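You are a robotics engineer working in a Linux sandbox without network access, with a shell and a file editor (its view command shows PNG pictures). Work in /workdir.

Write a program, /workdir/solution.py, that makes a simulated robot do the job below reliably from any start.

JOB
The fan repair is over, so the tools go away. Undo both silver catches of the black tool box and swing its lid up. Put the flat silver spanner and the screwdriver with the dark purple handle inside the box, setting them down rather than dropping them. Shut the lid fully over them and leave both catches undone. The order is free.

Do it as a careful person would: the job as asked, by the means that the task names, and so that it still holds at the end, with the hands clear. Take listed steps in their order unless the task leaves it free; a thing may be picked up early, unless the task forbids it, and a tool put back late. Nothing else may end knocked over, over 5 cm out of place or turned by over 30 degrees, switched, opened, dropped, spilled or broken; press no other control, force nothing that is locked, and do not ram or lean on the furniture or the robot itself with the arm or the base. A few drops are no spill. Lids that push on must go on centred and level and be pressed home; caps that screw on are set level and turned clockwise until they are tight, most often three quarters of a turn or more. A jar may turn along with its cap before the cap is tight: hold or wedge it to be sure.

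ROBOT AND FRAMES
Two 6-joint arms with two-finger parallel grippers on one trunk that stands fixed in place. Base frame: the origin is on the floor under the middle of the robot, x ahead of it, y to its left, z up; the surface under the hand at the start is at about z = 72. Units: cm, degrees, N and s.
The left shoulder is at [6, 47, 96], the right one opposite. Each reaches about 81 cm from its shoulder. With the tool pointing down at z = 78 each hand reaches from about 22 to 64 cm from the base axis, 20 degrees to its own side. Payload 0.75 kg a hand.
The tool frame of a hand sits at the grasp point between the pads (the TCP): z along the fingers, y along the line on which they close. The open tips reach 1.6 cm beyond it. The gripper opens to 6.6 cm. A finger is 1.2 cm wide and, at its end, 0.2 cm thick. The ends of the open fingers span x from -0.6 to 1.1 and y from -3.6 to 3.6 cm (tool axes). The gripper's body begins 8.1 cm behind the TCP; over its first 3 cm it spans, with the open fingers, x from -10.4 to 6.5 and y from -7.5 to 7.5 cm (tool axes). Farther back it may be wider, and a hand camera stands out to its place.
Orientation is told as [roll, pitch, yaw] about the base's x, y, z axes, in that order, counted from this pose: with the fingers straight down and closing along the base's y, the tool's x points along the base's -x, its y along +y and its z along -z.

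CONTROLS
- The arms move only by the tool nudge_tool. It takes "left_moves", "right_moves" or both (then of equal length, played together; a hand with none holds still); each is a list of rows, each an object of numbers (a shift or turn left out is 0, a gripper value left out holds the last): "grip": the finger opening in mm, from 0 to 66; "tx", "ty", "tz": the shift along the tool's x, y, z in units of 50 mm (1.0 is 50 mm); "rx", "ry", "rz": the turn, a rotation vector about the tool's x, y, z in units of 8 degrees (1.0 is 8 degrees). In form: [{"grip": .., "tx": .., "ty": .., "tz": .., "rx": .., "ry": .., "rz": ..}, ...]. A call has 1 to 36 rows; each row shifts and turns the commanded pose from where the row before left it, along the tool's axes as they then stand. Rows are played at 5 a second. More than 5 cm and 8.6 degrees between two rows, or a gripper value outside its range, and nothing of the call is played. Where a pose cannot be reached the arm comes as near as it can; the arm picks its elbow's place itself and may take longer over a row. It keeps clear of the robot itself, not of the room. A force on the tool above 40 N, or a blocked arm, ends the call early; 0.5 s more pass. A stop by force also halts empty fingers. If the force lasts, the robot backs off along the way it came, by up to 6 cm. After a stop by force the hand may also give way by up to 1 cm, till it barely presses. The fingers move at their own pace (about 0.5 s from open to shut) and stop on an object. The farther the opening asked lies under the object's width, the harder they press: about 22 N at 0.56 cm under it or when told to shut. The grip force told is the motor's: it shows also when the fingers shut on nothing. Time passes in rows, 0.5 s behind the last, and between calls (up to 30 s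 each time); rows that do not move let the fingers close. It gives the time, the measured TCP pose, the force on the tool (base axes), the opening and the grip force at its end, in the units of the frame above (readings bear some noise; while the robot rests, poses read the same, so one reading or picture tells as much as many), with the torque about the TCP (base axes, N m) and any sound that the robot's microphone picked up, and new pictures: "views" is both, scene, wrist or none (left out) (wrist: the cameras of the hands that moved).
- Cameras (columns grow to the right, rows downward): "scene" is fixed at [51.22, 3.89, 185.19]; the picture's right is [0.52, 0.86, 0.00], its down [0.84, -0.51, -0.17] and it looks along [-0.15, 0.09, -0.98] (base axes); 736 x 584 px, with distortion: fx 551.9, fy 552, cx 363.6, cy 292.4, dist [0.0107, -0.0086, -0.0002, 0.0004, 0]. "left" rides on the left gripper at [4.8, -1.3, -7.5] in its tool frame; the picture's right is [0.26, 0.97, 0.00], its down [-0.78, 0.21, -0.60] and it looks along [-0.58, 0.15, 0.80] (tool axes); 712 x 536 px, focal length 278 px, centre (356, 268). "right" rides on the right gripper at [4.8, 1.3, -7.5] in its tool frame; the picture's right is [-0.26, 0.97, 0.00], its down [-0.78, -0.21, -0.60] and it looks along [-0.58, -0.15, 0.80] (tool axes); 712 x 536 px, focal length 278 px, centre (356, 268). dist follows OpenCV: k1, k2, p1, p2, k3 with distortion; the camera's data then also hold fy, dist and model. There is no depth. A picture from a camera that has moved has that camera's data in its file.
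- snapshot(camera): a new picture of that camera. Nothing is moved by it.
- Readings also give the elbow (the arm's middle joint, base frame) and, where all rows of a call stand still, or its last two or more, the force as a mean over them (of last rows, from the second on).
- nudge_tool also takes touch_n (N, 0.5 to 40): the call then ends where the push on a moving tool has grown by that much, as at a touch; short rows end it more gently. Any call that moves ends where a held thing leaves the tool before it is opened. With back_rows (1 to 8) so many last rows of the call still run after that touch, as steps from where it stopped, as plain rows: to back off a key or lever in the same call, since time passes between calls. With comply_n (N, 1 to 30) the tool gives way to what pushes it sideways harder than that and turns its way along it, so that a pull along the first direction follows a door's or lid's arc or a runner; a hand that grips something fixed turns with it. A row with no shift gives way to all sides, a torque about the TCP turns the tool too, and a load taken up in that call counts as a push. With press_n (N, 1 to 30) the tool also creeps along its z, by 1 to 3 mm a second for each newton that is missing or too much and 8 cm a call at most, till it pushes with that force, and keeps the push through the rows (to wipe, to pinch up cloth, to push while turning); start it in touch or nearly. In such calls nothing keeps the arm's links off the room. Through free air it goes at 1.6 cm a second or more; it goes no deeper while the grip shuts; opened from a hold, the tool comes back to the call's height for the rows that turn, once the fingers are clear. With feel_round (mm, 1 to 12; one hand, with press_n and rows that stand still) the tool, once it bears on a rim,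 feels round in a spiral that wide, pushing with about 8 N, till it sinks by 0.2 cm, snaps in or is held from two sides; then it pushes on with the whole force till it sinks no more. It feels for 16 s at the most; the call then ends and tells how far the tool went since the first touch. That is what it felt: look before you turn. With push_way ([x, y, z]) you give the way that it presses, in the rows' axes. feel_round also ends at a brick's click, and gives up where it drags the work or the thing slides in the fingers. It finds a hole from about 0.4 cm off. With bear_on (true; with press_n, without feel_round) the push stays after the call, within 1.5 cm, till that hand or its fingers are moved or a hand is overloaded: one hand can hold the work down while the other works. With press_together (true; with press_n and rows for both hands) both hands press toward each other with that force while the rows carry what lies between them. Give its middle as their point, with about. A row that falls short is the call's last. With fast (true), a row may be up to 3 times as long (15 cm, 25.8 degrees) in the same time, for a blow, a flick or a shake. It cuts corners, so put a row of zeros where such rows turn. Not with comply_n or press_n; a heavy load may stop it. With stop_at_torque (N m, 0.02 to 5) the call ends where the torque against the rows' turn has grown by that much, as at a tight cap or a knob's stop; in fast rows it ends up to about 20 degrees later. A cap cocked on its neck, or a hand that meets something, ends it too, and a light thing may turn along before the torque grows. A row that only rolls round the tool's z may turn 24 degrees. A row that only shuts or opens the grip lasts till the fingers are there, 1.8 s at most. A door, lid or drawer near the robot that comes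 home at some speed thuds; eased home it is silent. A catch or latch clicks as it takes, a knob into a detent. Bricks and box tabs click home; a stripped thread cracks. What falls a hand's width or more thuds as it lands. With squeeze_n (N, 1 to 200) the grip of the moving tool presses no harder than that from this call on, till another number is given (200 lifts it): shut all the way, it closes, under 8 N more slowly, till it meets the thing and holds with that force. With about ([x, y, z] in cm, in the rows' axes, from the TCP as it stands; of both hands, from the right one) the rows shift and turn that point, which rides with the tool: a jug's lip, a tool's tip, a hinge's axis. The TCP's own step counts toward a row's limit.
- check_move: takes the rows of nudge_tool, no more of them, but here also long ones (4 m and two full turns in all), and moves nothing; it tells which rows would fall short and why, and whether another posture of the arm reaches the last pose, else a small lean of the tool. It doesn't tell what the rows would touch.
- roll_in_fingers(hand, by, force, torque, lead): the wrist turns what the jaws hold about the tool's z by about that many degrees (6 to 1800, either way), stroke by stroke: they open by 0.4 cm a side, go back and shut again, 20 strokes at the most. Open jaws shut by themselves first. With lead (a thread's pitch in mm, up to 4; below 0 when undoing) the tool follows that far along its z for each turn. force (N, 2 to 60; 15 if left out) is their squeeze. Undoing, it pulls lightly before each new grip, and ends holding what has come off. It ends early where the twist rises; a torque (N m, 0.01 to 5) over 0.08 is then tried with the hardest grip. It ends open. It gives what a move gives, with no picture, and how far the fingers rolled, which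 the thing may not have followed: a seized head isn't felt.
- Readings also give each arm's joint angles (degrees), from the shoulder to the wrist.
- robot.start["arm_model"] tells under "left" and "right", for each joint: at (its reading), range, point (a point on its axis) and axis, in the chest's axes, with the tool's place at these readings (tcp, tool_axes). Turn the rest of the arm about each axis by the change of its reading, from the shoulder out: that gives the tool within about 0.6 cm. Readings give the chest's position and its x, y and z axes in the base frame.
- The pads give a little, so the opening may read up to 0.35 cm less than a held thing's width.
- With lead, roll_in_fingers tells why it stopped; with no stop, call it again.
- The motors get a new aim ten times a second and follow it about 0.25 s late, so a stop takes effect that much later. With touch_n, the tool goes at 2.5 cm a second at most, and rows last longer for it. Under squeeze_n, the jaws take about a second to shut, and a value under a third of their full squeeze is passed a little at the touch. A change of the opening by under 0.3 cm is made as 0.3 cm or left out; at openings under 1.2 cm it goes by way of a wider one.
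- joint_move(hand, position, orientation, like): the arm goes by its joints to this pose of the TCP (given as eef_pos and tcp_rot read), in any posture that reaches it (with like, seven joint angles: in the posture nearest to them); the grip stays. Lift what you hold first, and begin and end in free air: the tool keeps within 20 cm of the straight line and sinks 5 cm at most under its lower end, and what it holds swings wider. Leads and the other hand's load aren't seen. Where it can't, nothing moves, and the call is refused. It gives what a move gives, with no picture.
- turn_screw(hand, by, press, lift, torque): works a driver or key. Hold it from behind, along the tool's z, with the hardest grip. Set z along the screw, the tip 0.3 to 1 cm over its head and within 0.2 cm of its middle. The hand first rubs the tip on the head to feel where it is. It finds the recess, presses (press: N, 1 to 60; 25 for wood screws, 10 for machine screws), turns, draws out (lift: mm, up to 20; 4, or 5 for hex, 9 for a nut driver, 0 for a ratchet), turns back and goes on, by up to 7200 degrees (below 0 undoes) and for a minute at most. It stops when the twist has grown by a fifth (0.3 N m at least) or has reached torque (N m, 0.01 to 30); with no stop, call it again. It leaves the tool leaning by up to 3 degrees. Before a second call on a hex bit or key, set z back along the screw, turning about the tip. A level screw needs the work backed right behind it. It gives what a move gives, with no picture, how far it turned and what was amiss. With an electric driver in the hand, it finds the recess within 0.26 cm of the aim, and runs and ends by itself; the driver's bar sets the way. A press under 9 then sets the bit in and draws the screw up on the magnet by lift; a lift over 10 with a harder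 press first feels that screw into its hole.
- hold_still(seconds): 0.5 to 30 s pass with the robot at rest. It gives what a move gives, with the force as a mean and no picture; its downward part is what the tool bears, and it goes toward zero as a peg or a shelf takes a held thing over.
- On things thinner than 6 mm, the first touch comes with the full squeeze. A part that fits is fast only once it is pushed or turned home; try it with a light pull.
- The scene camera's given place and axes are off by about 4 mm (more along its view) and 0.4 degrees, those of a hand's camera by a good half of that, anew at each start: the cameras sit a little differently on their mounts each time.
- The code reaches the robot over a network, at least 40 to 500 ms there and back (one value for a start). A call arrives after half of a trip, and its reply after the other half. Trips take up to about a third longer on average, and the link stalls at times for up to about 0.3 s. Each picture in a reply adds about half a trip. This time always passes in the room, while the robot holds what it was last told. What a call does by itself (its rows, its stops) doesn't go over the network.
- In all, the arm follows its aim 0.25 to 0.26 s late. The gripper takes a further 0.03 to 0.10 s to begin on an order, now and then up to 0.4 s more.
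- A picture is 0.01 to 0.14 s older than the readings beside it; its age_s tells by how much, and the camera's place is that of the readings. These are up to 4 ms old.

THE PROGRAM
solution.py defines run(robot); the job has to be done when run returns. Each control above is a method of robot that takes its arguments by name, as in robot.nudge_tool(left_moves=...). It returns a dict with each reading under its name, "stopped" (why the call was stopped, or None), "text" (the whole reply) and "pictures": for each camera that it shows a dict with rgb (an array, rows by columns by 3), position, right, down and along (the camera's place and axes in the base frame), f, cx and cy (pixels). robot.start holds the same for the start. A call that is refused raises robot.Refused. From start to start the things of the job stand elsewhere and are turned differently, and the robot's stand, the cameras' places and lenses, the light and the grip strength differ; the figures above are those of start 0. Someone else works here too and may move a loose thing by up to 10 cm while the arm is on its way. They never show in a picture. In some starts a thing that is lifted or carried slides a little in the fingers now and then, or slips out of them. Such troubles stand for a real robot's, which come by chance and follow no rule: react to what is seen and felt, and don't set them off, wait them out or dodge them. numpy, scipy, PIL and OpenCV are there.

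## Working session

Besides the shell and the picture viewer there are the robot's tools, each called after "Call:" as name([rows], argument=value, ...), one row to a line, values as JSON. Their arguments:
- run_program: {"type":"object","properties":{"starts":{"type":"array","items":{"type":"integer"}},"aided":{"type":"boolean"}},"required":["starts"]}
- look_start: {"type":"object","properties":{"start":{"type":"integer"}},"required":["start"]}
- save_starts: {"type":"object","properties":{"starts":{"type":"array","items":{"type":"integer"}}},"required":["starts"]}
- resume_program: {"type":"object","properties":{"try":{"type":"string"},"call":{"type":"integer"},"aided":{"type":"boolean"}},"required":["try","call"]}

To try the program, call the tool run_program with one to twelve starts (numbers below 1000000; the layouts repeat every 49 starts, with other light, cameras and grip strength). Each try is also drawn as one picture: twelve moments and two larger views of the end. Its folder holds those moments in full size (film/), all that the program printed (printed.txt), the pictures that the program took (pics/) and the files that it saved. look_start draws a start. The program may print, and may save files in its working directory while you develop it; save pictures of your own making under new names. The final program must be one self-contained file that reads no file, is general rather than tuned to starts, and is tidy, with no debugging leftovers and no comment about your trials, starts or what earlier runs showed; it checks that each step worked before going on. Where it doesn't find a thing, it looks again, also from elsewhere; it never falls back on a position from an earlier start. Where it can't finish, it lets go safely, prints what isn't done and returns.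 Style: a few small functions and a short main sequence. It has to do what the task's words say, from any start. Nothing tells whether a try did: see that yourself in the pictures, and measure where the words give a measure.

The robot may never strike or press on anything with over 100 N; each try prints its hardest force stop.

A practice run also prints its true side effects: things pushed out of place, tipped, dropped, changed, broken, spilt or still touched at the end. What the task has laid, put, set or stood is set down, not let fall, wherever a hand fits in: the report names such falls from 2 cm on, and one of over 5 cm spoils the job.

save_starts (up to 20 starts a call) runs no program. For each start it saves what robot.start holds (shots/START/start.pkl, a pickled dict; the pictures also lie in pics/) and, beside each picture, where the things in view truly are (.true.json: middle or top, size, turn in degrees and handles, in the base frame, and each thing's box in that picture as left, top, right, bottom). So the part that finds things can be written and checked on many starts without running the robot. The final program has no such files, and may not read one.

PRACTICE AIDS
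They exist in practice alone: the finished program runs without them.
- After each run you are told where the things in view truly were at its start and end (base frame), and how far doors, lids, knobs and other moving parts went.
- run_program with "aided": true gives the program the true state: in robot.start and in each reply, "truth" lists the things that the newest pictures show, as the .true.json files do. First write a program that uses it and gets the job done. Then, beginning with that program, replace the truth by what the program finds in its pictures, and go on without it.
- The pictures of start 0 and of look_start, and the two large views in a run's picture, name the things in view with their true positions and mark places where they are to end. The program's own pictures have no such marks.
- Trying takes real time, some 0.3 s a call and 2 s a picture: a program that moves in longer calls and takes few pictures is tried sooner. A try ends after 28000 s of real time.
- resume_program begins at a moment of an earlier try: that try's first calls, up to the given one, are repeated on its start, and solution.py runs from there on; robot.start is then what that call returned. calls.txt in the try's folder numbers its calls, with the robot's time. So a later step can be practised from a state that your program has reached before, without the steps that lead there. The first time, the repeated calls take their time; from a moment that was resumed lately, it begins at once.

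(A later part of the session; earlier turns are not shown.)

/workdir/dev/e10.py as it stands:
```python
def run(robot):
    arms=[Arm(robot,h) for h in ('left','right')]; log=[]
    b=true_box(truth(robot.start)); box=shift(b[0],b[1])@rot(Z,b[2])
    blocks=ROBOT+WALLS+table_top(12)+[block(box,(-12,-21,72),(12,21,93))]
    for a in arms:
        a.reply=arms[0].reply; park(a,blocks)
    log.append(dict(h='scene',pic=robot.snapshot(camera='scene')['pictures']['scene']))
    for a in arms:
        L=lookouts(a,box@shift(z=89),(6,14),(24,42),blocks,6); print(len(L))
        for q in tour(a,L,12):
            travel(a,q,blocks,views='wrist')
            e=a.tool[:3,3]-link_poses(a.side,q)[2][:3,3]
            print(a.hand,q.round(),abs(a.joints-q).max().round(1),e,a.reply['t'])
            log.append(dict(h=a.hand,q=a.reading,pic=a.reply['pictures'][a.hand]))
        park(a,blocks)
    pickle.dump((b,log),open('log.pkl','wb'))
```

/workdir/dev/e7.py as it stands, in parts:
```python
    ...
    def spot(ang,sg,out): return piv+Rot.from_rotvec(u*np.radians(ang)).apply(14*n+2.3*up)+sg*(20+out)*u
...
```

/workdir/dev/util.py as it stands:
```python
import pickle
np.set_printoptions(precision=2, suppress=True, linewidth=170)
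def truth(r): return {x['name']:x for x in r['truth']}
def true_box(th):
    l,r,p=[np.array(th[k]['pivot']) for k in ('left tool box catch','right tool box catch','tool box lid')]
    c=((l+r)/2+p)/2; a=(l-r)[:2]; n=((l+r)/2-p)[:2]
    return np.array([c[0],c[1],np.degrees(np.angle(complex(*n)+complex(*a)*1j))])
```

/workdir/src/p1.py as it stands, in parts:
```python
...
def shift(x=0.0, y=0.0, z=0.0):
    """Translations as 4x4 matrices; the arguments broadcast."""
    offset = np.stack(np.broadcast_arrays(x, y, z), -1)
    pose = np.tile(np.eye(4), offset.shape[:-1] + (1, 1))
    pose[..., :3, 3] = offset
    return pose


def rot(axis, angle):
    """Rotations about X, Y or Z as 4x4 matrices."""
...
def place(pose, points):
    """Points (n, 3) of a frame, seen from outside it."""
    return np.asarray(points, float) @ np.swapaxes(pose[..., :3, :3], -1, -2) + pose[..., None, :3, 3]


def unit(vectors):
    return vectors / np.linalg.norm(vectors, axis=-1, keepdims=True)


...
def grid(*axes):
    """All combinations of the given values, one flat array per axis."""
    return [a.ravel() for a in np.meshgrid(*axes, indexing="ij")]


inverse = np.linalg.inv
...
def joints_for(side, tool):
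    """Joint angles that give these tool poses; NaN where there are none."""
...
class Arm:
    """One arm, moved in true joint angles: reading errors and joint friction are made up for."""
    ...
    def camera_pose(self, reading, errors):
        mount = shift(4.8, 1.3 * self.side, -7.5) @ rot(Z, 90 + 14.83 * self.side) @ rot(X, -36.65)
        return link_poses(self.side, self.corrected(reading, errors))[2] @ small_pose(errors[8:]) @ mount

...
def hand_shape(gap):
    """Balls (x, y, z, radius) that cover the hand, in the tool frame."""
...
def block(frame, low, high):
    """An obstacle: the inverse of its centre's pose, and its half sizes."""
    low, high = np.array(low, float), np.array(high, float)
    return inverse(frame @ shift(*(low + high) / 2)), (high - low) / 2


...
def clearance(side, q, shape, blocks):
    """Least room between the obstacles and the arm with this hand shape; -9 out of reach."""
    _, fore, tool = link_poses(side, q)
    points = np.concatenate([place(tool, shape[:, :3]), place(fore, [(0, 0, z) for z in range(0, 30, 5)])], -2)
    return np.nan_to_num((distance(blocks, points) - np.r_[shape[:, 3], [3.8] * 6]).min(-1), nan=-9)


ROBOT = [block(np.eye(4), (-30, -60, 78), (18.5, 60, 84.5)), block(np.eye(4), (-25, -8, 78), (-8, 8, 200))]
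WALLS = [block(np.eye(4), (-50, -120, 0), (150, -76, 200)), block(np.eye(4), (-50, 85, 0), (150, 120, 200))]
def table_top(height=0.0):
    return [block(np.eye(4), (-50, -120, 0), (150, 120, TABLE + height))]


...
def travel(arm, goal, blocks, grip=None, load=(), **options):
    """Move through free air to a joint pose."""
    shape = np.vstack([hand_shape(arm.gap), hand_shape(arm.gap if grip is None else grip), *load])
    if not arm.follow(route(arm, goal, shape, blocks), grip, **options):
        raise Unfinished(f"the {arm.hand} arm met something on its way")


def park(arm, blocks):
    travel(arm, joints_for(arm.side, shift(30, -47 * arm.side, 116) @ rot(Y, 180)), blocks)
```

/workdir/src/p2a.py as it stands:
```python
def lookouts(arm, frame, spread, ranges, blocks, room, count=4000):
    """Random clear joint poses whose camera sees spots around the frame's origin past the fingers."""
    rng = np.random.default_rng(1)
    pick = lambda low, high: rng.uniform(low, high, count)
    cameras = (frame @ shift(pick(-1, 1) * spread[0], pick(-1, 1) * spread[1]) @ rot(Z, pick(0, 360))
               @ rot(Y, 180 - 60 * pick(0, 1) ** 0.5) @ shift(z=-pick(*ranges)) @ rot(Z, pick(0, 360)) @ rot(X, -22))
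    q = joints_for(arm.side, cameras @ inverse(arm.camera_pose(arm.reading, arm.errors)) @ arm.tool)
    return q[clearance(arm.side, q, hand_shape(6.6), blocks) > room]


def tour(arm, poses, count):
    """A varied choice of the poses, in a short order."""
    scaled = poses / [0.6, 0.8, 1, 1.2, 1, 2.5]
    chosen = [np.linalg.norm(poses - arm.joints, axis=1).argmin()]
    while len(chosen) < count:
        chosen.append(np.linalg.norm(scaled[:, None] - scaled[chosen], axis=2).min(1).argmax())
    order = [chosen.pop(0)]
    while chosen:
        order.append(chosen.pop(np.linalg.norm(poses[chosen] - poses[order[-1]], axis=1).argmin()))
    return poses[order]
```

View /workdir/v/a.png

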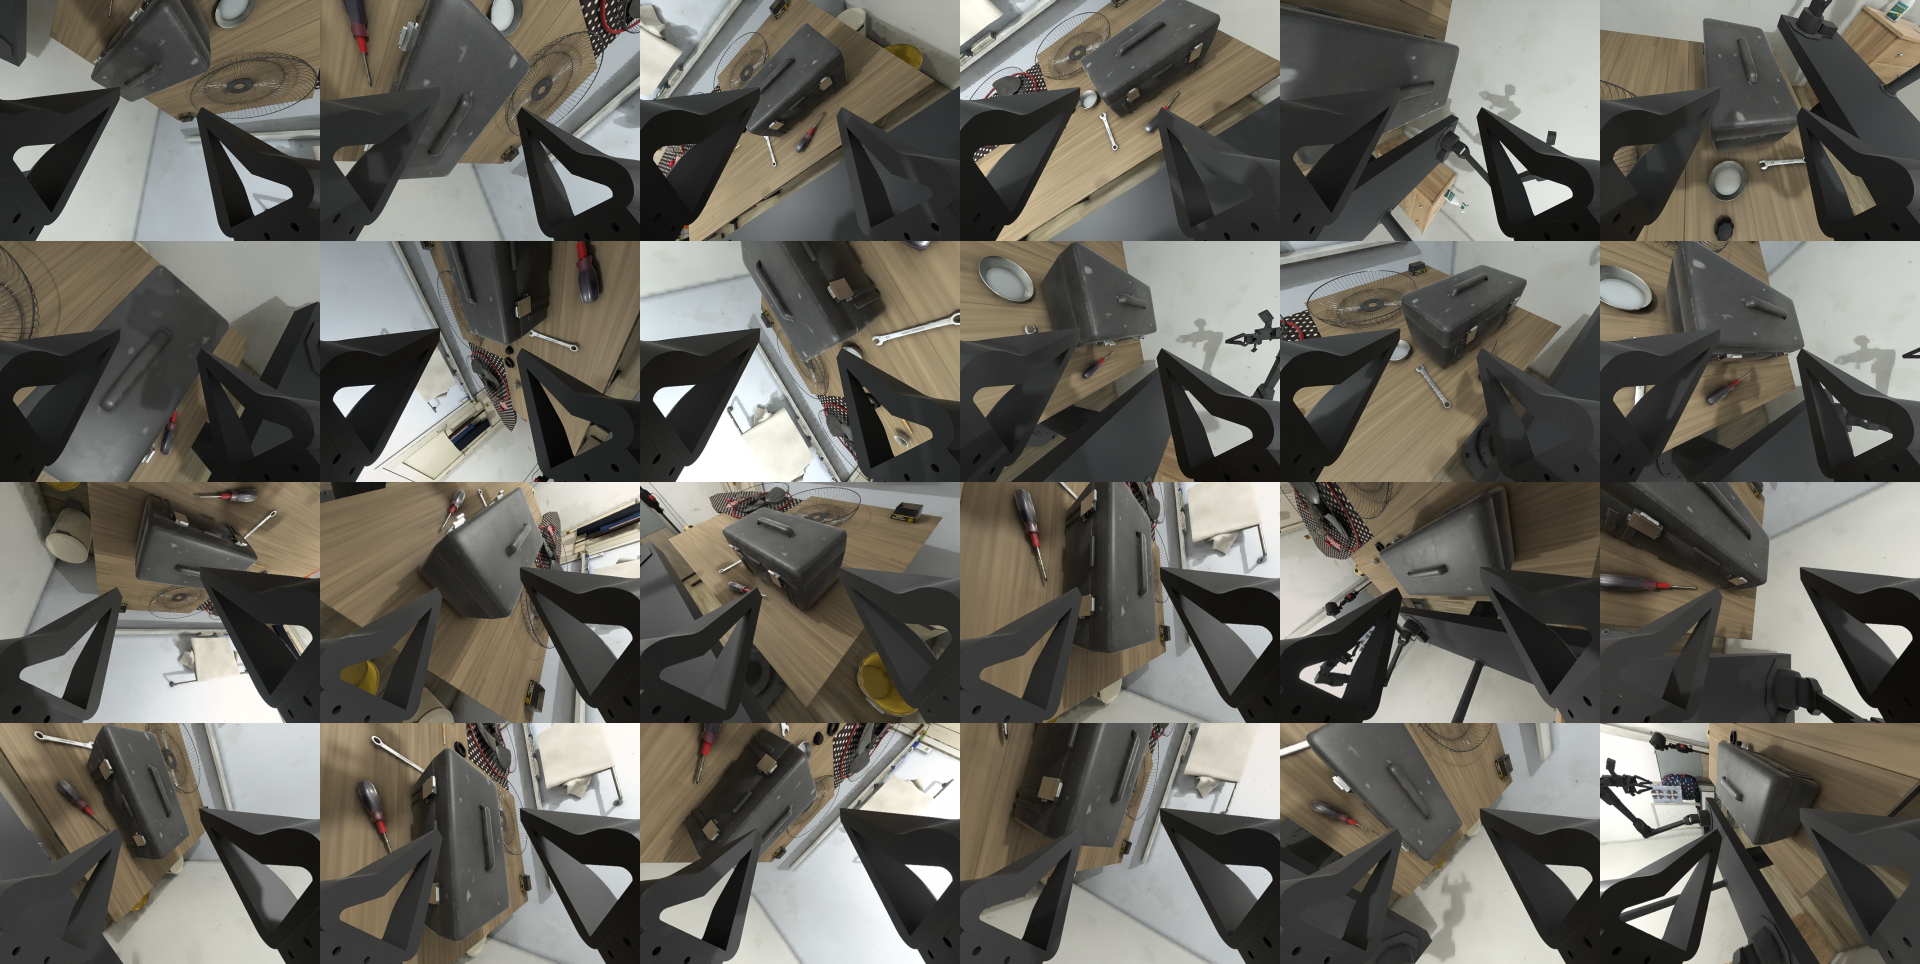

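```bash
cd /workdir; cat > src/p2.py <<'EOF'
# ---------------------------------------------------------------- pictures

class View:
    """A picture; a hand's picture keeps the arm and its joint readings."""

    def __init__(self, picture, arm=None):
        self.arm, self.reading = arm, arm and arm.reading
        self.rgb = picture["rgb"]
        self.lens = np.array([[picture["f"], 0, picture["cx"] - 0.5],
                              [0, picture.get("fy", picture["f"]), picture["cy"] - 0.5], [0, 0, 1]])
        if "dist" in picture:
            self.rgb = cv2.undistort(self.rgb, self.lens, np.array(picture["dist"]))
        self.told = shift(*picture["position"])
        self.told[:3, :3] = np.column_stack([picture["right"], picture["down"], picture["along"]])
        logs = np.log(cv2.GaussianBlur(self.rgb.astype(np.float32), (0, 0), 0.7) + 4)
        self.warmth, self.light = logs[..., 0] - logs[..., 2], logs.mean(-1)

    def pixels(self, pose, points):
        seen = place(inverse(pose), points) @ self.lens.T
        return seen[..., :2] / np.maximum(seen[..., 2:], 1e-3)

    def rays(self, pixels):
        return unit(np.c_[pixels, np.ones(len(pixels))] @ inverse(self.lens).T)


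def sample(image, pixels):
    return map_coordinates(image, [pixels[..., 1], pixels[..., 0]], order=1, cval=np.nan)


EOF
cat > dev/cal1.py <<'EOF'
import sys,time
exec(open('/workdir/src/p1.py').read()+open('/workdir/src/p2.py').read()+open('/workdir/dev/util.py').read())
def load(run):
    b,log=pickle.load(open(run+'/log.pkl','rb'))
    class R: start={'left_joint angles':[0]*7,'right_joint angles':[0]*7}
    arms={h:Arm(R,h) for h in('left','right')}; V=[]
    for l in log:
        a=arms.get(l['h'])
        if a: a.reply={a.hand+'_joint angles':np.insert(l['q'],2,0)}
        V.append(View(l['pic'],a))
    return b,arms,V
def pose(v): return v.arm.camera_pose(v.reading,v.arm.errors) if v.arm else v.told
def feats(v,rect):
    g=np.clip((v.light-np.log(10))*78,0,255).astype(np.uint8); g=(255*(cv2.cvtColor(v.rgb,cv2.COLOR_RGB2GRAY)/255)**.6).astype(np.uint8)
    sift=cv2.SIFT_create(2000,contrastThreshold=.012,edgeThreshold=10)
    if rect:
        S=np.array([[.15,0,15],[0,-.15,60],[0,0,1]])
        H=v.lens@inverse(pose(v))[:3]@np.array([[1,0,0],[0,1,0],[0,0,rect],[0,0,1]])@S
        g=cv2.warpPerspective(g,H,(600,750),flags=cv2.WARP_INVERSE_MAP|cv2.INTER_CUBIC)
    k,d=sift.detectAndCompute(g,None); uv=np.array([x.pt for x in k])-.25
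    if rect:
        w=np.c_[uv,np.ones(len(uv))]@H.T; uv=w[:,:2]/w[:,2:]; ok=(w[:,2]>0)&(uv>4).all(1)&(uv<np.array(v.rgb.shape[1::-1])-5).all(1); uv,d=uv[ok],d[ok]
    return uv,np.sqrt(d/d.sum(1,keepdims=True))
if __name__=='__main__':
  b,arms,V=load(sys.argv[1])
  for rect in (0,72):
    t=time.time(); F=[feats(v,rect) for v in V]; print([len(f[0]) for f in F],time.time()-t)
    C=np.zeros((len(V),len(V)),int)
    for i in range(len(V)):
        for j in range(i):
            S=F[i][1]@F[j][1].T; D=np.sqrt(np.maximum(2-2*S,0)); bb=D.argmin(1); o=np.partition(D,1,axis=1); ok=(o[:,0]<.8*o[:,1])&(D.argmin(0)[bb]==np.arange(len(bb)))
            ua,ub=F[i][0][ok],F[j][0][bb[ok]]; Pa,Pb=pose(V[i]),pose(V[j])
            ra,rb=V[i].rays(ua)@Pa[:3,:3].T,V[j].rays(ub)@Pb[:3,:3].T
            pa=Pa[:3,3]+ra*((72-Pa[2,3])/ra[:,2:]);pb=Pb[:3,3]+rb*((72-Pb[2,3])/rb[:,2:])
            g=(np.linalg.norm(pa-pb,axis=1)<10)&(np.linalg.norm(ua-ub,axis=1)>3)
            if g.sum()>=6:
                H,inl=cv2.findHomography(ua[g],ub[g],cv2.RANSAC,2.); C[i,j]=C[j,i]=inl.sum() if inl is not None else 0
    print(C,C.sum()//2,time.time()-t)
EOF
python dev/cal1.py runs/012_start4
```

```text
[1131, 836, 1011, 1058, 1173, 582, 756, 542, 1113, 1007, 745, 956, 669, 1275, 1455, 1755, 1249, 1803, 1116, 1184, 1465, 1494, 1067, 1226, 1689] 2.006230592727661
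[[ 0  0  5  7  8  0  0  8  0  0  6  0  0  5  0  5  0  5  5  6  0  0  0 18  5]
 [ 0  0 12  0  7  0  0  4  0  0  0  6 12  4  0  0  0  0  0  0  0  0  0  0  0]
 [ 5 12  0  6  9  0  0  0  0 13  0  5  0  0  0  0  0  0  0  6  0  0  4 11  0]
 [ 7  0  6  0 18  0  0  0 10  4  0  5  0  9  0  5  7  5  5 30 18  6 12  7  5]
 [ 8  7  9 18  0  0  0  0 12 17  0 11  0  4  0  0  0  0 18  7  4 13  0  5  0]
 [ 0  0  0  0  0  0  9  0  0  0  0  0  0  0  0  0  0  0  0  0  0  0  0  0  0]
 [ 0  0  0  0  0  9  0  0  0  0  0  0  0  0  0  0  0  0  0  0  0  0  0  0  0]
 [ 8  4  0  0  0  0  0  0  0  0  0  0  0  0  0  0  0  0  0  0  0  0  0  9  0]
 [ 0  0  0 10 12  0  0  0  0 11  0  0  0  0  0  0  0  0  5  9  5 21  0  0  0]
 [ 0  0 13  4 17  0  0  0 11  0  0  6  0  0  0  0  0  0  4  4  0  6  0  0  0]
 [ 6  0  0  0  0  0  0  0  0  0  0  5  6  0  0  0  0  0  0  0  0  0  0  0  0]
 [ 0  6  5  5 11  0  0  0  0  6  5  0  0  0  0  0  0  0  0  0  0  0  0  0  0]
 [ 0 12  0  0  0  0  0  0  0  0  6  0  0  0  0  0  0  0  0  0  0  0  0  0  0]
 [ 5  4  0  9  4  0  0  0  0  0  0  0  0  0  5  5  9  0  5  6  9  0  8  0  0]
 [ 0  0  0  0  0  0  0  0  0  0  0  0  0  5  0 31  0  5  0  0  0  0  0  0  5]
 [ 5  0  0  5  0  0  0  0  0  0  0  0  0  5 31  0  0  0  6  0  4  0  5  0  5]
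 [ 0  0  0  7  0  0  0  0  0  0  0  0  0  9  0  0  0  0  0  8 19  5 21  0  0]
 [ 5  0  0  5  0  0  0  0  0  0  0  0  0  0  5  0  0  0  0  5  0  0  0  0  8]
 [ 5  0  0  5 18  0  0  0  5  4  0  0  0  5  0  6  0  0  0 10  0 11  5  7  0]
 [ 6  0  6 30  7  0  0  0  9  4  0  0  0  6  0  0  8  5 10  0 16 15  7  9  4]
 [ 0  0  0 18  4  0  0  0  5  0  0  0  0  9  0  4 19  0  0 16  0  5 10  5  0]
 [ 0  0  0  6 13  0  0  0 21  6  0  0  0  0  0  0  5  0 11 15  5  0  5  4  0]
 [ 0  0  4 12  0  0  0  0  0  0  0  0  0  8  0  5 21  0  5  7 10  5  0  0  0]
 [18  0 11  7  5  0  0  9  0  0  0  0  0  0  0  0  0  0  7  9  5  4  0  0  5]
 [ 5  0  0  5  0  0  0  0  0  0  0  0  0  0  5  5  0  8  0  4  0  0  0  5  0]] 811 4.56882119178772
[781, 1991, 1927, 1994, 1983, 384, 759, 440, 1660, 1831, 575, 1993, 747, 1958, 1051, 1366, 774, 775, 810, 1980, 1713, 1972, 1140, 1382, 643] 2.3543386459350586
[[ 0  0  0  0  7  0  0  6  0  5  4  0  0  6  6  5  4  0  0  9  5  0  0 18  0]
 [ 0  0 17  6  7  0  0  0  0  0  0 14 16  7  0  0  0  0  0  4  0  0  0  4  0]
 [ 0 17  0  9 27  0  0  0  4 11  0 15  4  4  0  0  0  7  5  7  0  5  0 10  0]
 [ 0  6  9  0 19  0  0  0 12  8  0  6  0 12  0  4 12  0  0 53 28  5 13  0  0]
 [ 7  7 27 19  0  0  0  0 13 39  0 24  0  4  0  0  0  0 25  6  5  9  0  0  0]
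 [ 0  0  0  0  0  0 13  0  0  0  0  0  0  0  0  0  0  5  0  0  0  0  0  0  0]
 [ 0  0  0  0  0 13  0  0  0  5  0  0  0  0  0  0  0  0  0  0  0  0  0  5  0]
 [ 6  0  0  0  0  0  0  0  0  0  0  0  0  0  0  0  0  0  0  0  0  0  0 15  0]
 [ 0  0  4 12 13  0  0  0  0 18  0  4  0  4  0  0  0  0  0 10 13 37  0  0  0]
 [ 5  0 11  8 39  0  5  0 18  0  0  8  0  0  0  0  4  0  0  0  4  0  0  0  0]
 [ 4  0  0  0  0  0  0  0  0  0  0  0  9  0  0  0  0  0  0  0  0  0  0  0  0]
 [ 0 14 15  6 24  0  0  0  4  8  0  0  5  5  0  0  0  0  0  0  4  0  0  0  0]
 [ 0 16  4  0  0  0  0  0  0  0  9  5  0  0  0  0  0  0  0  0  0  0  0  4  0]
 [ 6  7  4 12  4  0  0  0  4  0  0  5  0  0  8  0  9  0  0  5  9  0  6  5  0]
 [ 6  0  0  0  0  0  0  0  0  0  0  0  0  8  0 15  0  0  0  0  0  4  0  0  5]
 [ 5  0  0  4  0  0  0  0  0  0  0  0  0  0 15  0  6  0  0  0  0  0  4  0  5]
 [ 4  0  0 12  0  0  0  0  0  4  0  0  0  9  0  6  0  0  0 11  9  0 31  4  0]
 [ 0  0  7  0  0  5  0  0  0  0  0  0  0  0  0  0  0  0  5  4  0  0  0  0  5]
 [ 0  0  5  0 25  0  0  0  0  0  0  0  0  0  0  0  0  5  0 10  0 10  4 10  5]
 [ 9  4  7 53  6  0  0  0 10  0  0  0  0  5  0  0 11  4 10  0 26 17  7  5  0]
 [ 5  0  0 28  5  0  0  0 13  4  0  4  0  9  0  0  9  0  0 26  0  6 18  6  0]
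 [ 0  0  5  5  9  0  0  0 37  0  0  0  0  0  4  0  0  0 10 17  6  0  5  6  0]
 [ 0  0  0 13  0  0  0  0  0  0  0  0  0  6  0  4 31  0  4  7 18  5  0  6  0]
 [18  4 10  0  0  0  5 15  0  0  0  0  4  5  0  0  4  0 10  5  6  6  6  0  0]
 [ 0  0  0  0  0  0  0  0  0  0  0  0  0  0  5  5  0  5  5  0  0  0  0  0  0]] 1018 5.515643835067749
```

```bash
cd /workdir; cat > src/p3.py <<'EOF'
def features(view):
    """SIFT features as rays and descriptors."""
    grey = (255 * (cv2.cvtColor(view.rgb, cv2.COLOR_RGB2GRAY) / 255) ** 0.6).astype(np.uint8)
    spots, looks = cv2.SIFT_create(2000, contrastThreshold=0.012).detectAndCompute(grey, None)
    pixels = np.array([spot.pt for spot in spots]) - 0.25
    keep = view.unhidden(pixels)
    return view.rays(pixels[keep]), np.sqrt(looks / looks.sum(1, keepdims=True))[keep]


def matches(views, poses):
    """Pairs of rays to the same spot: (first views, their rays, second views, their rays)."""
    found, pairs = [features(view) for view in views], []
    for i, j in zip(*np.triu_indices(len(views), 1)):
        gaps = np.sqrt(np.maximum(2 - 2 * found[i][1] @ found[j][1].T, 0))
        best, two = gaps.argmin(1), np.partition(gaps, 1, axis=1)
        sure = (two[:, 0] < 0.78 * two[:, 1]) & (gaps.argmin(0)[best] == np.arange(len(best)))
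        pair = np.full(sure.sum(), i), found[i][0][sure], np.full(sure.sum(), j), found[j][0][best[sure]]
        near = abs(ray_misses(poses, pair)) < 50
        if near.sum() >= 8:
            pairs.append([column[near] for column in pair])
    return [np.concatenate(column) for column in zip(*pairs)]


def ray_misses(poses, pairs):
    """By how many pixels matched rays pass each other."""
    i, first, j, second = pairs
    base = unit(poses[i, :3, 3] - poses[j, :3, 3])
    first, second = (poses[i, :3, :3] @ first[..., None])[..., 0], (poses[j, :3, :3] @ second[..., None])[..., 0]
    across = np.cross(base, first), np.cross(base, second)
    return 278 * (across[0] * second).sum(1) / np.sqrt((across[0] ** 2 + across[1] ** 2).sum(1))


def fit(misses, values, sigmas, tolerance, means=0.0):
    """Two robust Gauss-Newton steps; misses beyond the tolerance count less and less."""
    for _ in range(2):
        now = misses(values)
        weights = 1 / np.hypot(tolerance, now) / np.sqrt(2)
        slopes = np.array([misses(values + 1e-3 * step) - now for step in np.diag(sigmas)]) * weights / 1e-3
        pull = slopes @ (weights * now) + (values - means) / sigmas
        values = values - sigmas * np.linalg.solve(slopes @ slopes.T + np.eye(len(values)), pull)
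    return values


def box_frame(values):
    """The box's frame from (x, y, heading): x points out of its front, z is the height."""
    return shift(values[0], values[1]) @ rot(Z, values[2])


def lid_outline(eye):
    """Where the shut lid's rounded top edges show against the background from the eye (box frame).

    Gives points, their outward normals, and whether the wall under each is out of sight."""
    points, normals, hidden = [], [], []
    for heading, out, half in ((0, LID[0], LID[1]), (90, LID[1], LID[0]), (180, LID[0], LID[1]), (270, LID[1], LID[0])):
        edge = rot(Z, heading) @ shift(out - LID[3], 0, LID[2] - LID[3])
        x, _, z = place(inverse(edge), [eye])[0]
        slope = np.arctan2(z, x) - np.arccos(LID[3] / np.hypot(x, z))
        normal = np.array([np.cos(slope), 0, np.sin(slope)])
        along = np.linspace(3 - half, half - 3, 2 * round(half))
        points += list(place(edge, LID[3] * normal + np.outer(along, [0, 1, 0])))
        normals += [edge[:3, :3] @ normal] * len(along)
        hidden += [slope > 0] * len(along)
    return np.array(points), np.array(normals), np.array(hidden)


def find_edges(view, pose, points, normals, reach):
    """Look across an outline for the step from box to background: spots, directions and strengths."""
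    pixels = view.pixels(pose, points)
    along = unit(view.pixels(pose, points + 0.05 * np.cross(normals, [0, 0, 1])) - pixels)
    across = view.pixels(pose, points + 0.05 * normals) - pixels
    across = unit(across - along * (across * along).sum(1, keepdims=True))
    steps = np.arange(-reach - 1, reach + 1.1, 0.25)
    profile = sample(view.warmth + 0.3 * view.light, pixels[:, None] + steps[:, None] * across[:, None])
    rise = np.nan_to_num(profile[:, 8:] - profile[:, :-8])
    spots = pixels + steps[4:-4][rise.argmax(1), None] * across
    return spots, across, rise.max(1) * view.unhidden(spots)


def outline_misses(view, pose, reach):
    """A function that tells, for a camera pose in the box's frame, how far the lid's outline is off."""
    points, normals, hidden = lid_outline(pose[:3, 3])
    spots, across, strength = find_edges(view, pose, points, normals, reach)
    seen = hidden & (strength > 0.14)
    return lambda at: ((view.pixels(at, lid_outline(at[:3, 3])[0]) - spots) * across).sum(1)[seen]


EOF
python - <<'EOF'
s=open('/workdir/src/p2.py').read()
s=s.replace('''

def sample(''','''
    def unhidden(self, pixels):
        """Which pixels the open fingers leave free."""
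        return (pixels[:, 1] < 175) | (abs(pixels[:, 0] - 356) < 70) | (self.arm is None)


def sample(''')
open('/workdir/src/p2.py','w').write(s)
EOF
cat > dev/cal2.py <<'EOF'
import sys,time
exec(open('/workdir/dev/cal1.py').read().split("if __name__")[0]+open('/workdir/src/p3.py').read())
LID=np.array([10.33,20,89,1.])
SIG=np.r_[1,.6,.6,4,1.5,2,.04,.1,[.25]*3,[.3]*3]
def draw(v,pose,P,col,im=None):
    im=v.rgb[...,::-1].copy() if im is None else im
    for p in v.pixels(pose,P):
        if abs(p).max()<2000: cv2.circle(im,tuple(np.round(p*16).astype(int).tolist()),12,col,-1,cv2.LINE_AA,4)
    return im
def calibrate(a,W,b,verbose=True):
    R=np.array([v.reading for v in W]); pairs=matches(W,a.camera_pose(R,np.zeros(14))); e=np.zeros(14)
    for tol in (12,6,3,1.5,.8):
        e=fit(lambda e:ray_misses(a.camera_pose(R,e),pairs),e,SIG,tol)
    m=ray_misses(a.camera_pose(R,e),pairs); 
    if verbose: print(a.hand,len(m),(abs(m)<1).sum(),e)
    B=inverse(box_frame(b))
    for reach in (16,8,4,2.5,2.5):
        fs=[outline_misses(v,p,reach) for v,p in zip(W,B@a.camera_pose(R,e))]
        def mis(e):
            P=a.camera_pose(R,e); return np.concatenate([ray_misses(P,pairs)]+[f(p) for f,p in zip(fs,B@P)])
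        e=fit(mis,e,SIG,reach/4); mm=mis(e)
        if verbose: print('   ',reach,(abs(mm[:len(m)])<1).sum(),len(mm)-len(m),np.median(abs(mm[len(m):])).round(2),e)
    a.errors=e; return pairs
if __name__=='__main__':
    b,arms,V=load(sys.argv[1]); ims=[]; PR={}
    for a in arms.values():
        W=[v for v in V if v.arm is a]; t=time.time(); PR[a]=calibrate(a,W,b); print(time.time()-t)
    x=np.r_[arms['left'].errors,arms['right'].errors,LID,b]; x0=np.r_[np.zeros(28),LID,b]
    for it in range(3):
        fs={a:[outline_misses(v,inverse(box_frame(x[32:]))@a.camera_pose(v.reading,e),2.5) for v in V if v.arm is a] for a,e in zip(arms.values(),(x[:14],x[14:28]))}
        def mis(x):
            LID[:]=x[28:32]; out=[]
            for a,e in zip(arms.values(),(x[:14],x[14:28])):
                P=a.camera_pose(np.array([v.reading for v in V if v.arm is a]),e); out+=[ray_misses(P,PR[a])]+[f(p) for f,p in zip(fs[a],inverse(box_frame(x[32:]))@P)]
            return np.concatenate(out)
        x=fit(mis,x,np.r_[SIG,SIG,.3,.3,.5,.5,.5,.5,.5],.5,x0); print(x[:14],x[14:28],x[28:32],x[32:]-b,np.median(abs(mis(x))))
    arms['left'].errors,arms['right'].errors=x[:14],x[14:28]
    for v in V[1:]:
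        p=inverse(box_frame(x[32:]))@pose(v); P,N,h=lid_outline(p[:3,3]); ims.append(draw(v,p,P[h],(0,255,0))[:330])
    cv2.imwrite('/workdir/v/a.png',np.vstack([np.hstack(ims[i:i+3]) for i in (0,3,12,15,21)]))
    pickle.dump(x,open(sys.argv[1]+'/cal.pkl','wb'))
EOF
python dev/cal2.py runs/012_start4
```

```text
left 675 412 [ 0.    0.2   0.03 -0.36 -1.11 -2.86 -0.01  0.04  0.26 -0.03  0.21 -0.01  0.3   0.06]
    16 382 474 0.7 [ 0.24  0.51  0.42 -0.27 -1.1  -2.77 -0.   -0.03  0.42 -0.03 -0.06 -0.12  0.12  0.06]
    8 386 463 0.6 [ 0.29  0.66  0.56 -0.29 -1.08 -2.76 -0.01 -0.09  0.42 -0.06 -0.16 -0.13  0.13  0.06]
    4 385 463 0.47 [ 0.34  0.75  0.62 -0.3  -1.06 -2.77 -0.01 -0.13  0.39 -0.05 -0.17 -0.09  0.16  0.06]
    2.5 388 453 0.41 [ 0.37  0.77  0.56 -0.3  -1.05 -2.77 -0.01 -0.12  0.37 -0.04 -0.16 -0.05  0.17  0.06]
    2.5 390 448 0.41 [ 0.38  0.8   0.44 -0.3  -1.06 -2.77 -0.02 -0.09  0.36 -0.03 -0.13 -0.02  0.18  0.06]
1.495544195175171
right 887 517 [ 0.    0.38 -0.25 -4.97 -1.42  0.74  0.03 -0.02  0.02  0.06  0.37  0.13  0.02  0.02]
    16 457 454 1.11 [ 2.04  1.24 -0.41 -4.97 -1.38  0.76  0.04 -0.02  0.04  0.08  0.17  0.18 -0.11  0.02]
    8 458 496 1.26 [ 2.2   1.08 -0.27 -5.   -1.36  0.81  0.05 -0.04  0.11  0.12  0.07  0.26 -0.07  0.02]
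    4 454 465 1.01 [ 2.21  0.98 -0.14 -4.97 -1.36  0.81  0.05 -0.07  0.15  0.12  0.05  0.29 -0.05  0.02]
    2.5 453 422 0.81 [ 2.19  0.91  0.02 -4.94 -1.36  0.83  0.05 -0.1   0.17  0.11  0.06  0.3  -0.03  0.02]
    2.5 444 418 0.77 [ 2.18  0.86  0.08 -4.93 -1.36  0.83  0.05 -0.11  0.19  0.09  0.06  0.29 -0.02  0.02]
1.6409342288970947
[ 0.2   0.38 -0.09 -0.35 -1.09 -2.88 -0.02  0.06  0.25 -0.03  0.2  -0.02  0.27  0.06] [ 1.99  0.63 -0.27 -4.96 -1.42  0.71  0.02 -0.02  0.05  0.03  0.32  0.17  0.04  0.02] [10.14 19.74 89.45  0.98] [ 0.32 -0.02  0.07] 0.4618467737705259
[ 0.12  0.25 -0.13 -0.37 -1.11 -2.89 -0.02  0.08  0.23 -0.04  0.28 -0.04  0.29  0.07] [ 1.94  0.52 -0.4  -4.97 -1.46  0.63  0.02  0.01 -0.01  0.03  0.41  0.14  0.08  0.01] [10.1  19.69 89.58  0.98] [ 0.43 -0.02  0.13] 0.4556747244357357
[ 0.08  0.21 -0.11 -0.37 -1.11 -2.88 -0.02  0.07  0.22 -0.05  0.31 -0.05  0.31  0.06] [ 1.93  0.48 -0.45 -4.99 -1.47  0.59  0.02  0.03 -0.03  0.04  0.43  0.13  0.09  0.01] [10.07 19.68 89.62  0.95] [ 0.49 -0.01  0.16] 0.4644546448659038
```

View /workdir/v/a.png

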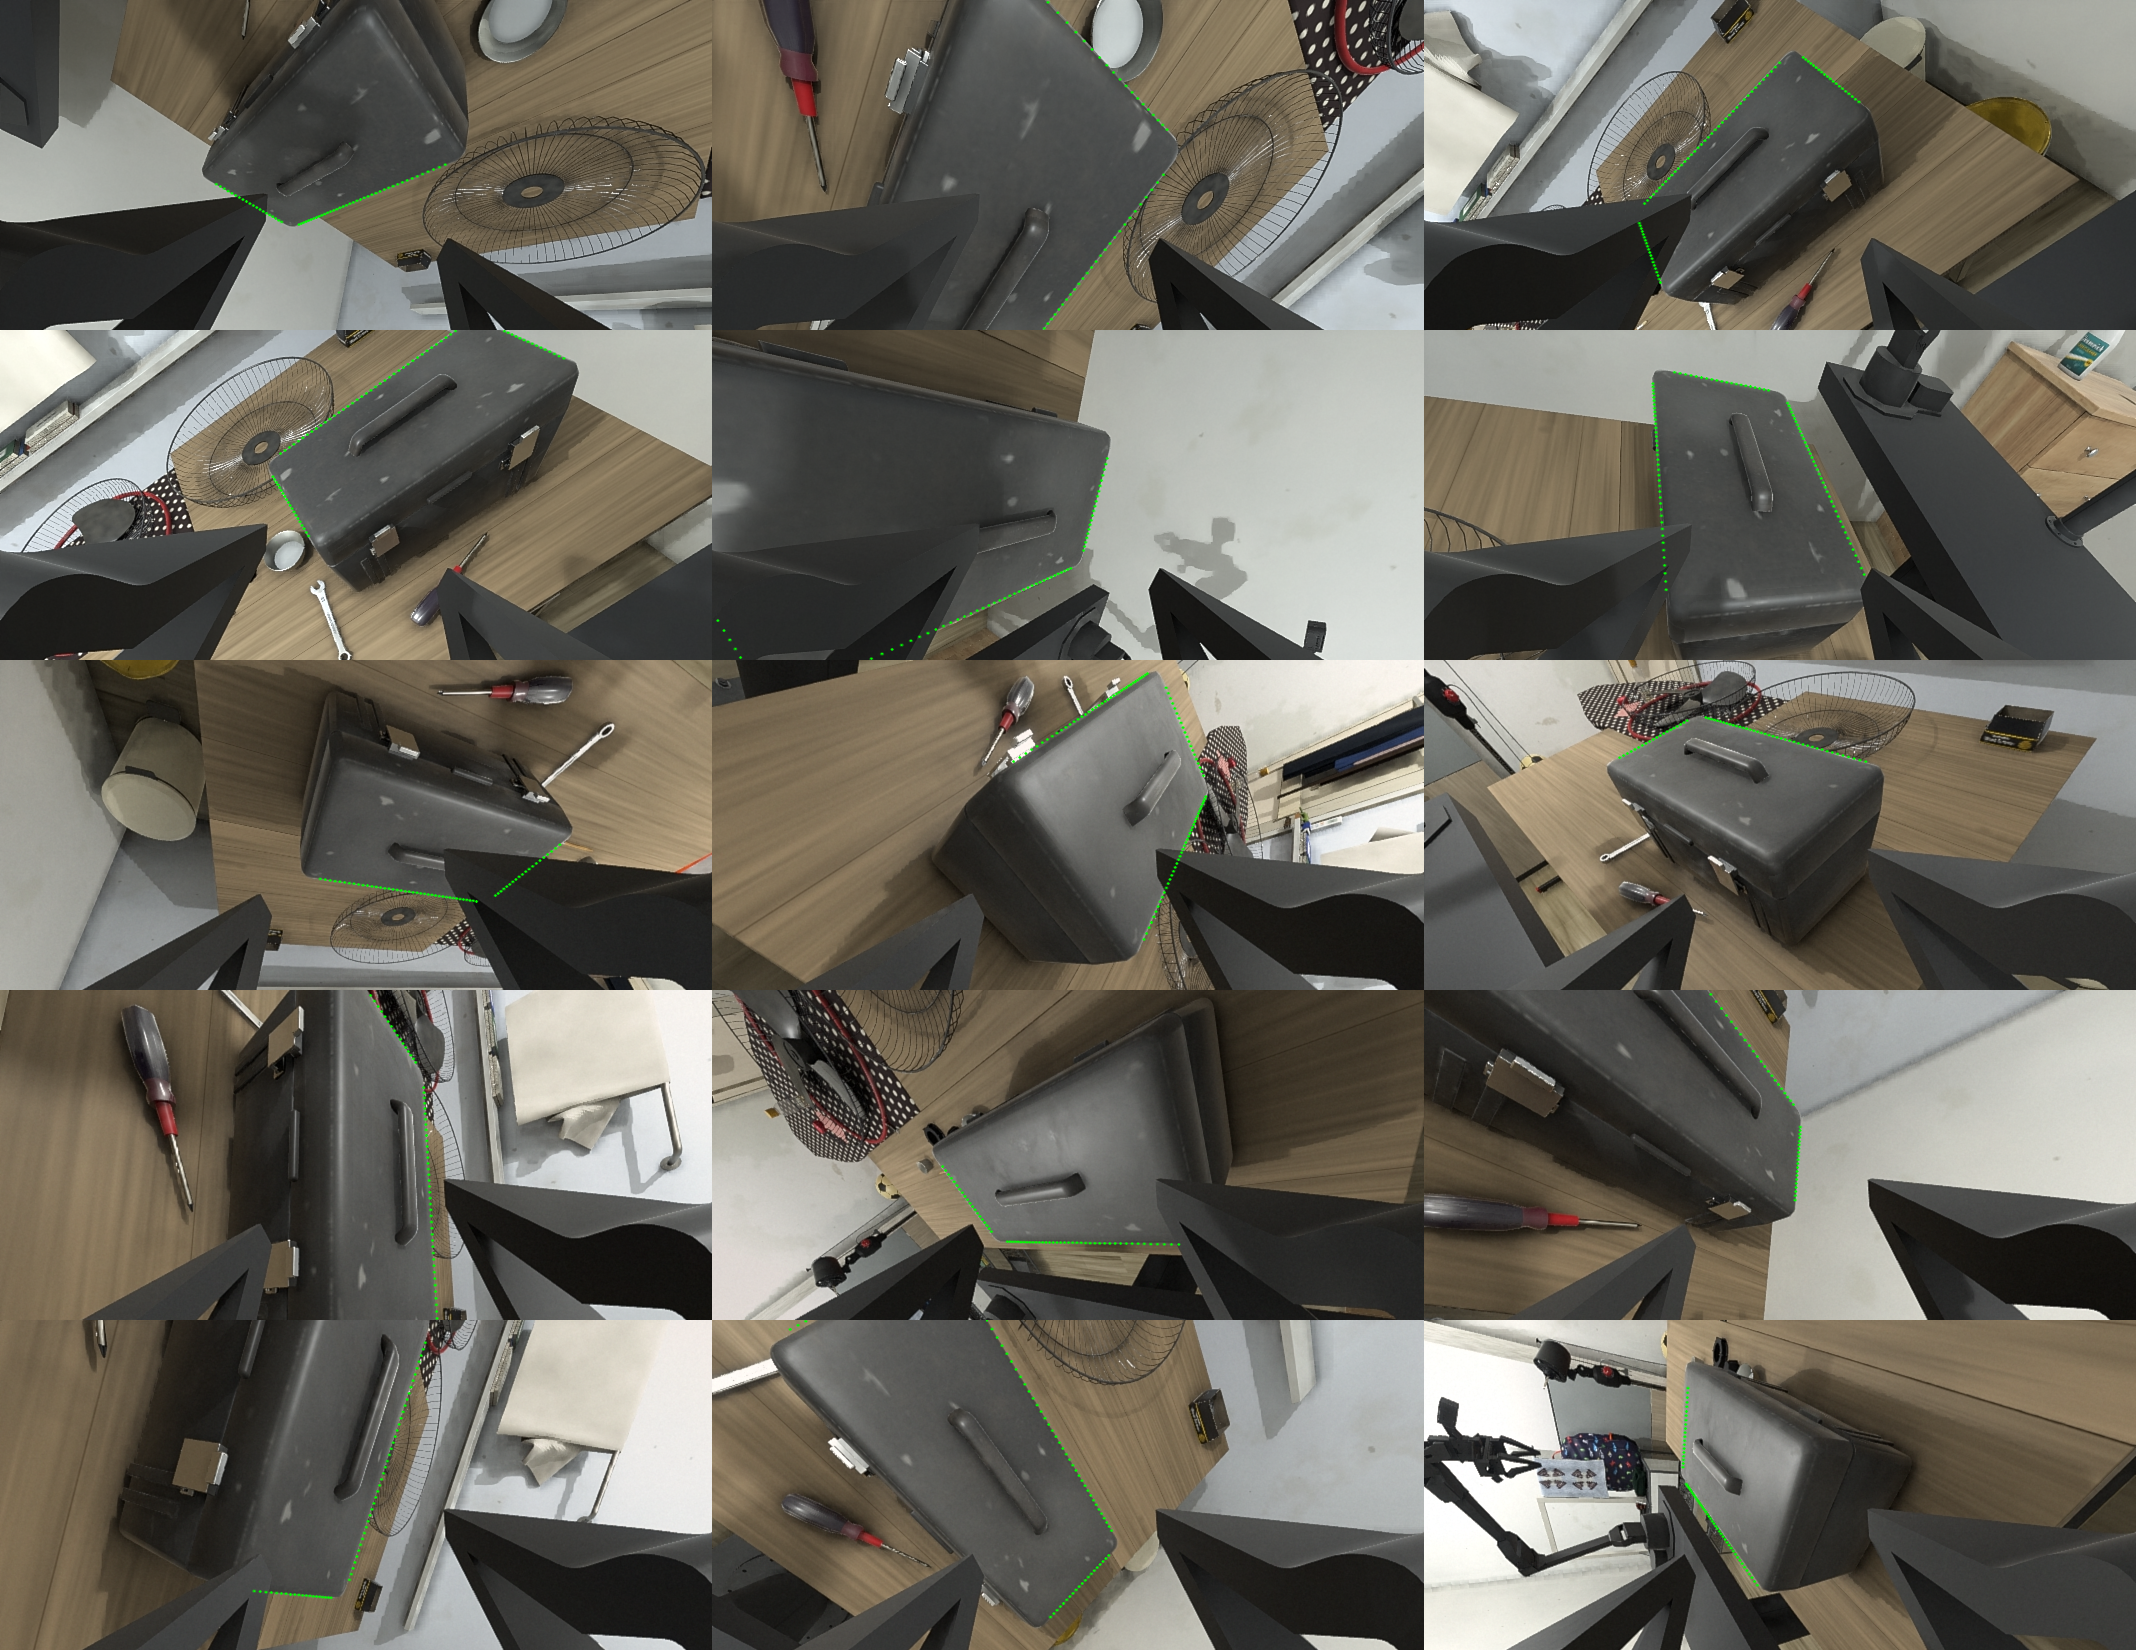

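```bash
cd /workdir; python - <<'EOF'
s=open('src/p2a.py').read()
s=s.replace("    scaled = poses /","    poses = poses[:4 * count]\n    scaled = poses /")
open('src/p2a.py','w').write(s)
s=open('dev/e10.py').read()
s=s.replace("tour(a,L,12)","tour(a,L,10)").replace("            print(a.hand,q.round()","            if np.linalg.norm(e)>.25: print(a.hand,q.round()")
s=s.replace("    pickle.dump((b,log)","""    if abs(b[0]-55.9)<.2:
        low=ROBOT+WALLS+table_top(4)+[block(box,(-12,-21,72),(12,21,93))]
        def look(a,cams,room=2.5):
            q=joints_for(a.side,cams@inverse(a.camera_pose(a.reading,a.errors))@a.tool)
            q=q[clearance(a.side,q,hand_shape(6.6),low)>room]
            if not len(q): print('none'); return
            q=q[np.linalg.norm(q-a.joints,axis=1).argmin()]; travel(a,q,low,views='wrist')
            log.append(dict(h=a.hand,q=a.reading,pic=a.reply['pictures'][a.hand],close=1))
        L,R=arms
        for a in arms:
            s=a.side
            for tgt,az,el,d in (((10.5,0,85),60*s,10,16),((10.5,0,85),30*s,0,16),((10.5,0,85),50*s,45,16),((11,11.2*s,84),75*s,10,16),((11,11.2*s,84),30*s,20,16),((0,0,91),80*s,20,20),((0,0,91),20*s,15,22)):
                roll,off=grid(np.arange(0,360,15.),[-25,-15,-5.])
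                look(a,box@shift(*tgt)@rot(Z,az)@rot(Y,-90-el)@shift(z=-d)@rot(Z,roll)@rot(X,off))
            park(a,low)
        G=[]
        travel(L,joints_for(-1,shift(38,12,112)@rot(Z,-60)@rot(Y,90)@rot(Z,0)) if 0 else L.joints,blocks)
        cams=shift(40,-12,112)@rot(Z,-90)@rot(Y,90)@shift(z=-27)@rot(Z,np.arange(0,360,15.))@rot(X,-15)
        look(L,cams)
        for grip in (0,):
          for az,el,roll in [(15,0,r) for r in (0,45,90,135,180,225,270,315)]+[(60,0,0),(60,0,90)]:
            q=joints_for(1,shift(46,-12,112)@rot(Z,az)@rot(Y,90+el)@rot(Z,roll))
            if np.isnan(q).any(): print('skip',az,roll); continue
            travel(R,q,blocks,grip=grip)
            G.append(dict(qr=R.reading,ql=L.reading,gap=R.gap,pic=robot.snapshot(camera='left')['pictures']['left']))
        pickle.dump(G,open('grip.pkl','wb'))
    pickle.dump((b,log)""")
open('dev/e10.py','w').write(s)
EOF
cat src/p1.py src/p2a.py dev/util.py dev/e10.py > solution.py
```

```text
(no output)
```

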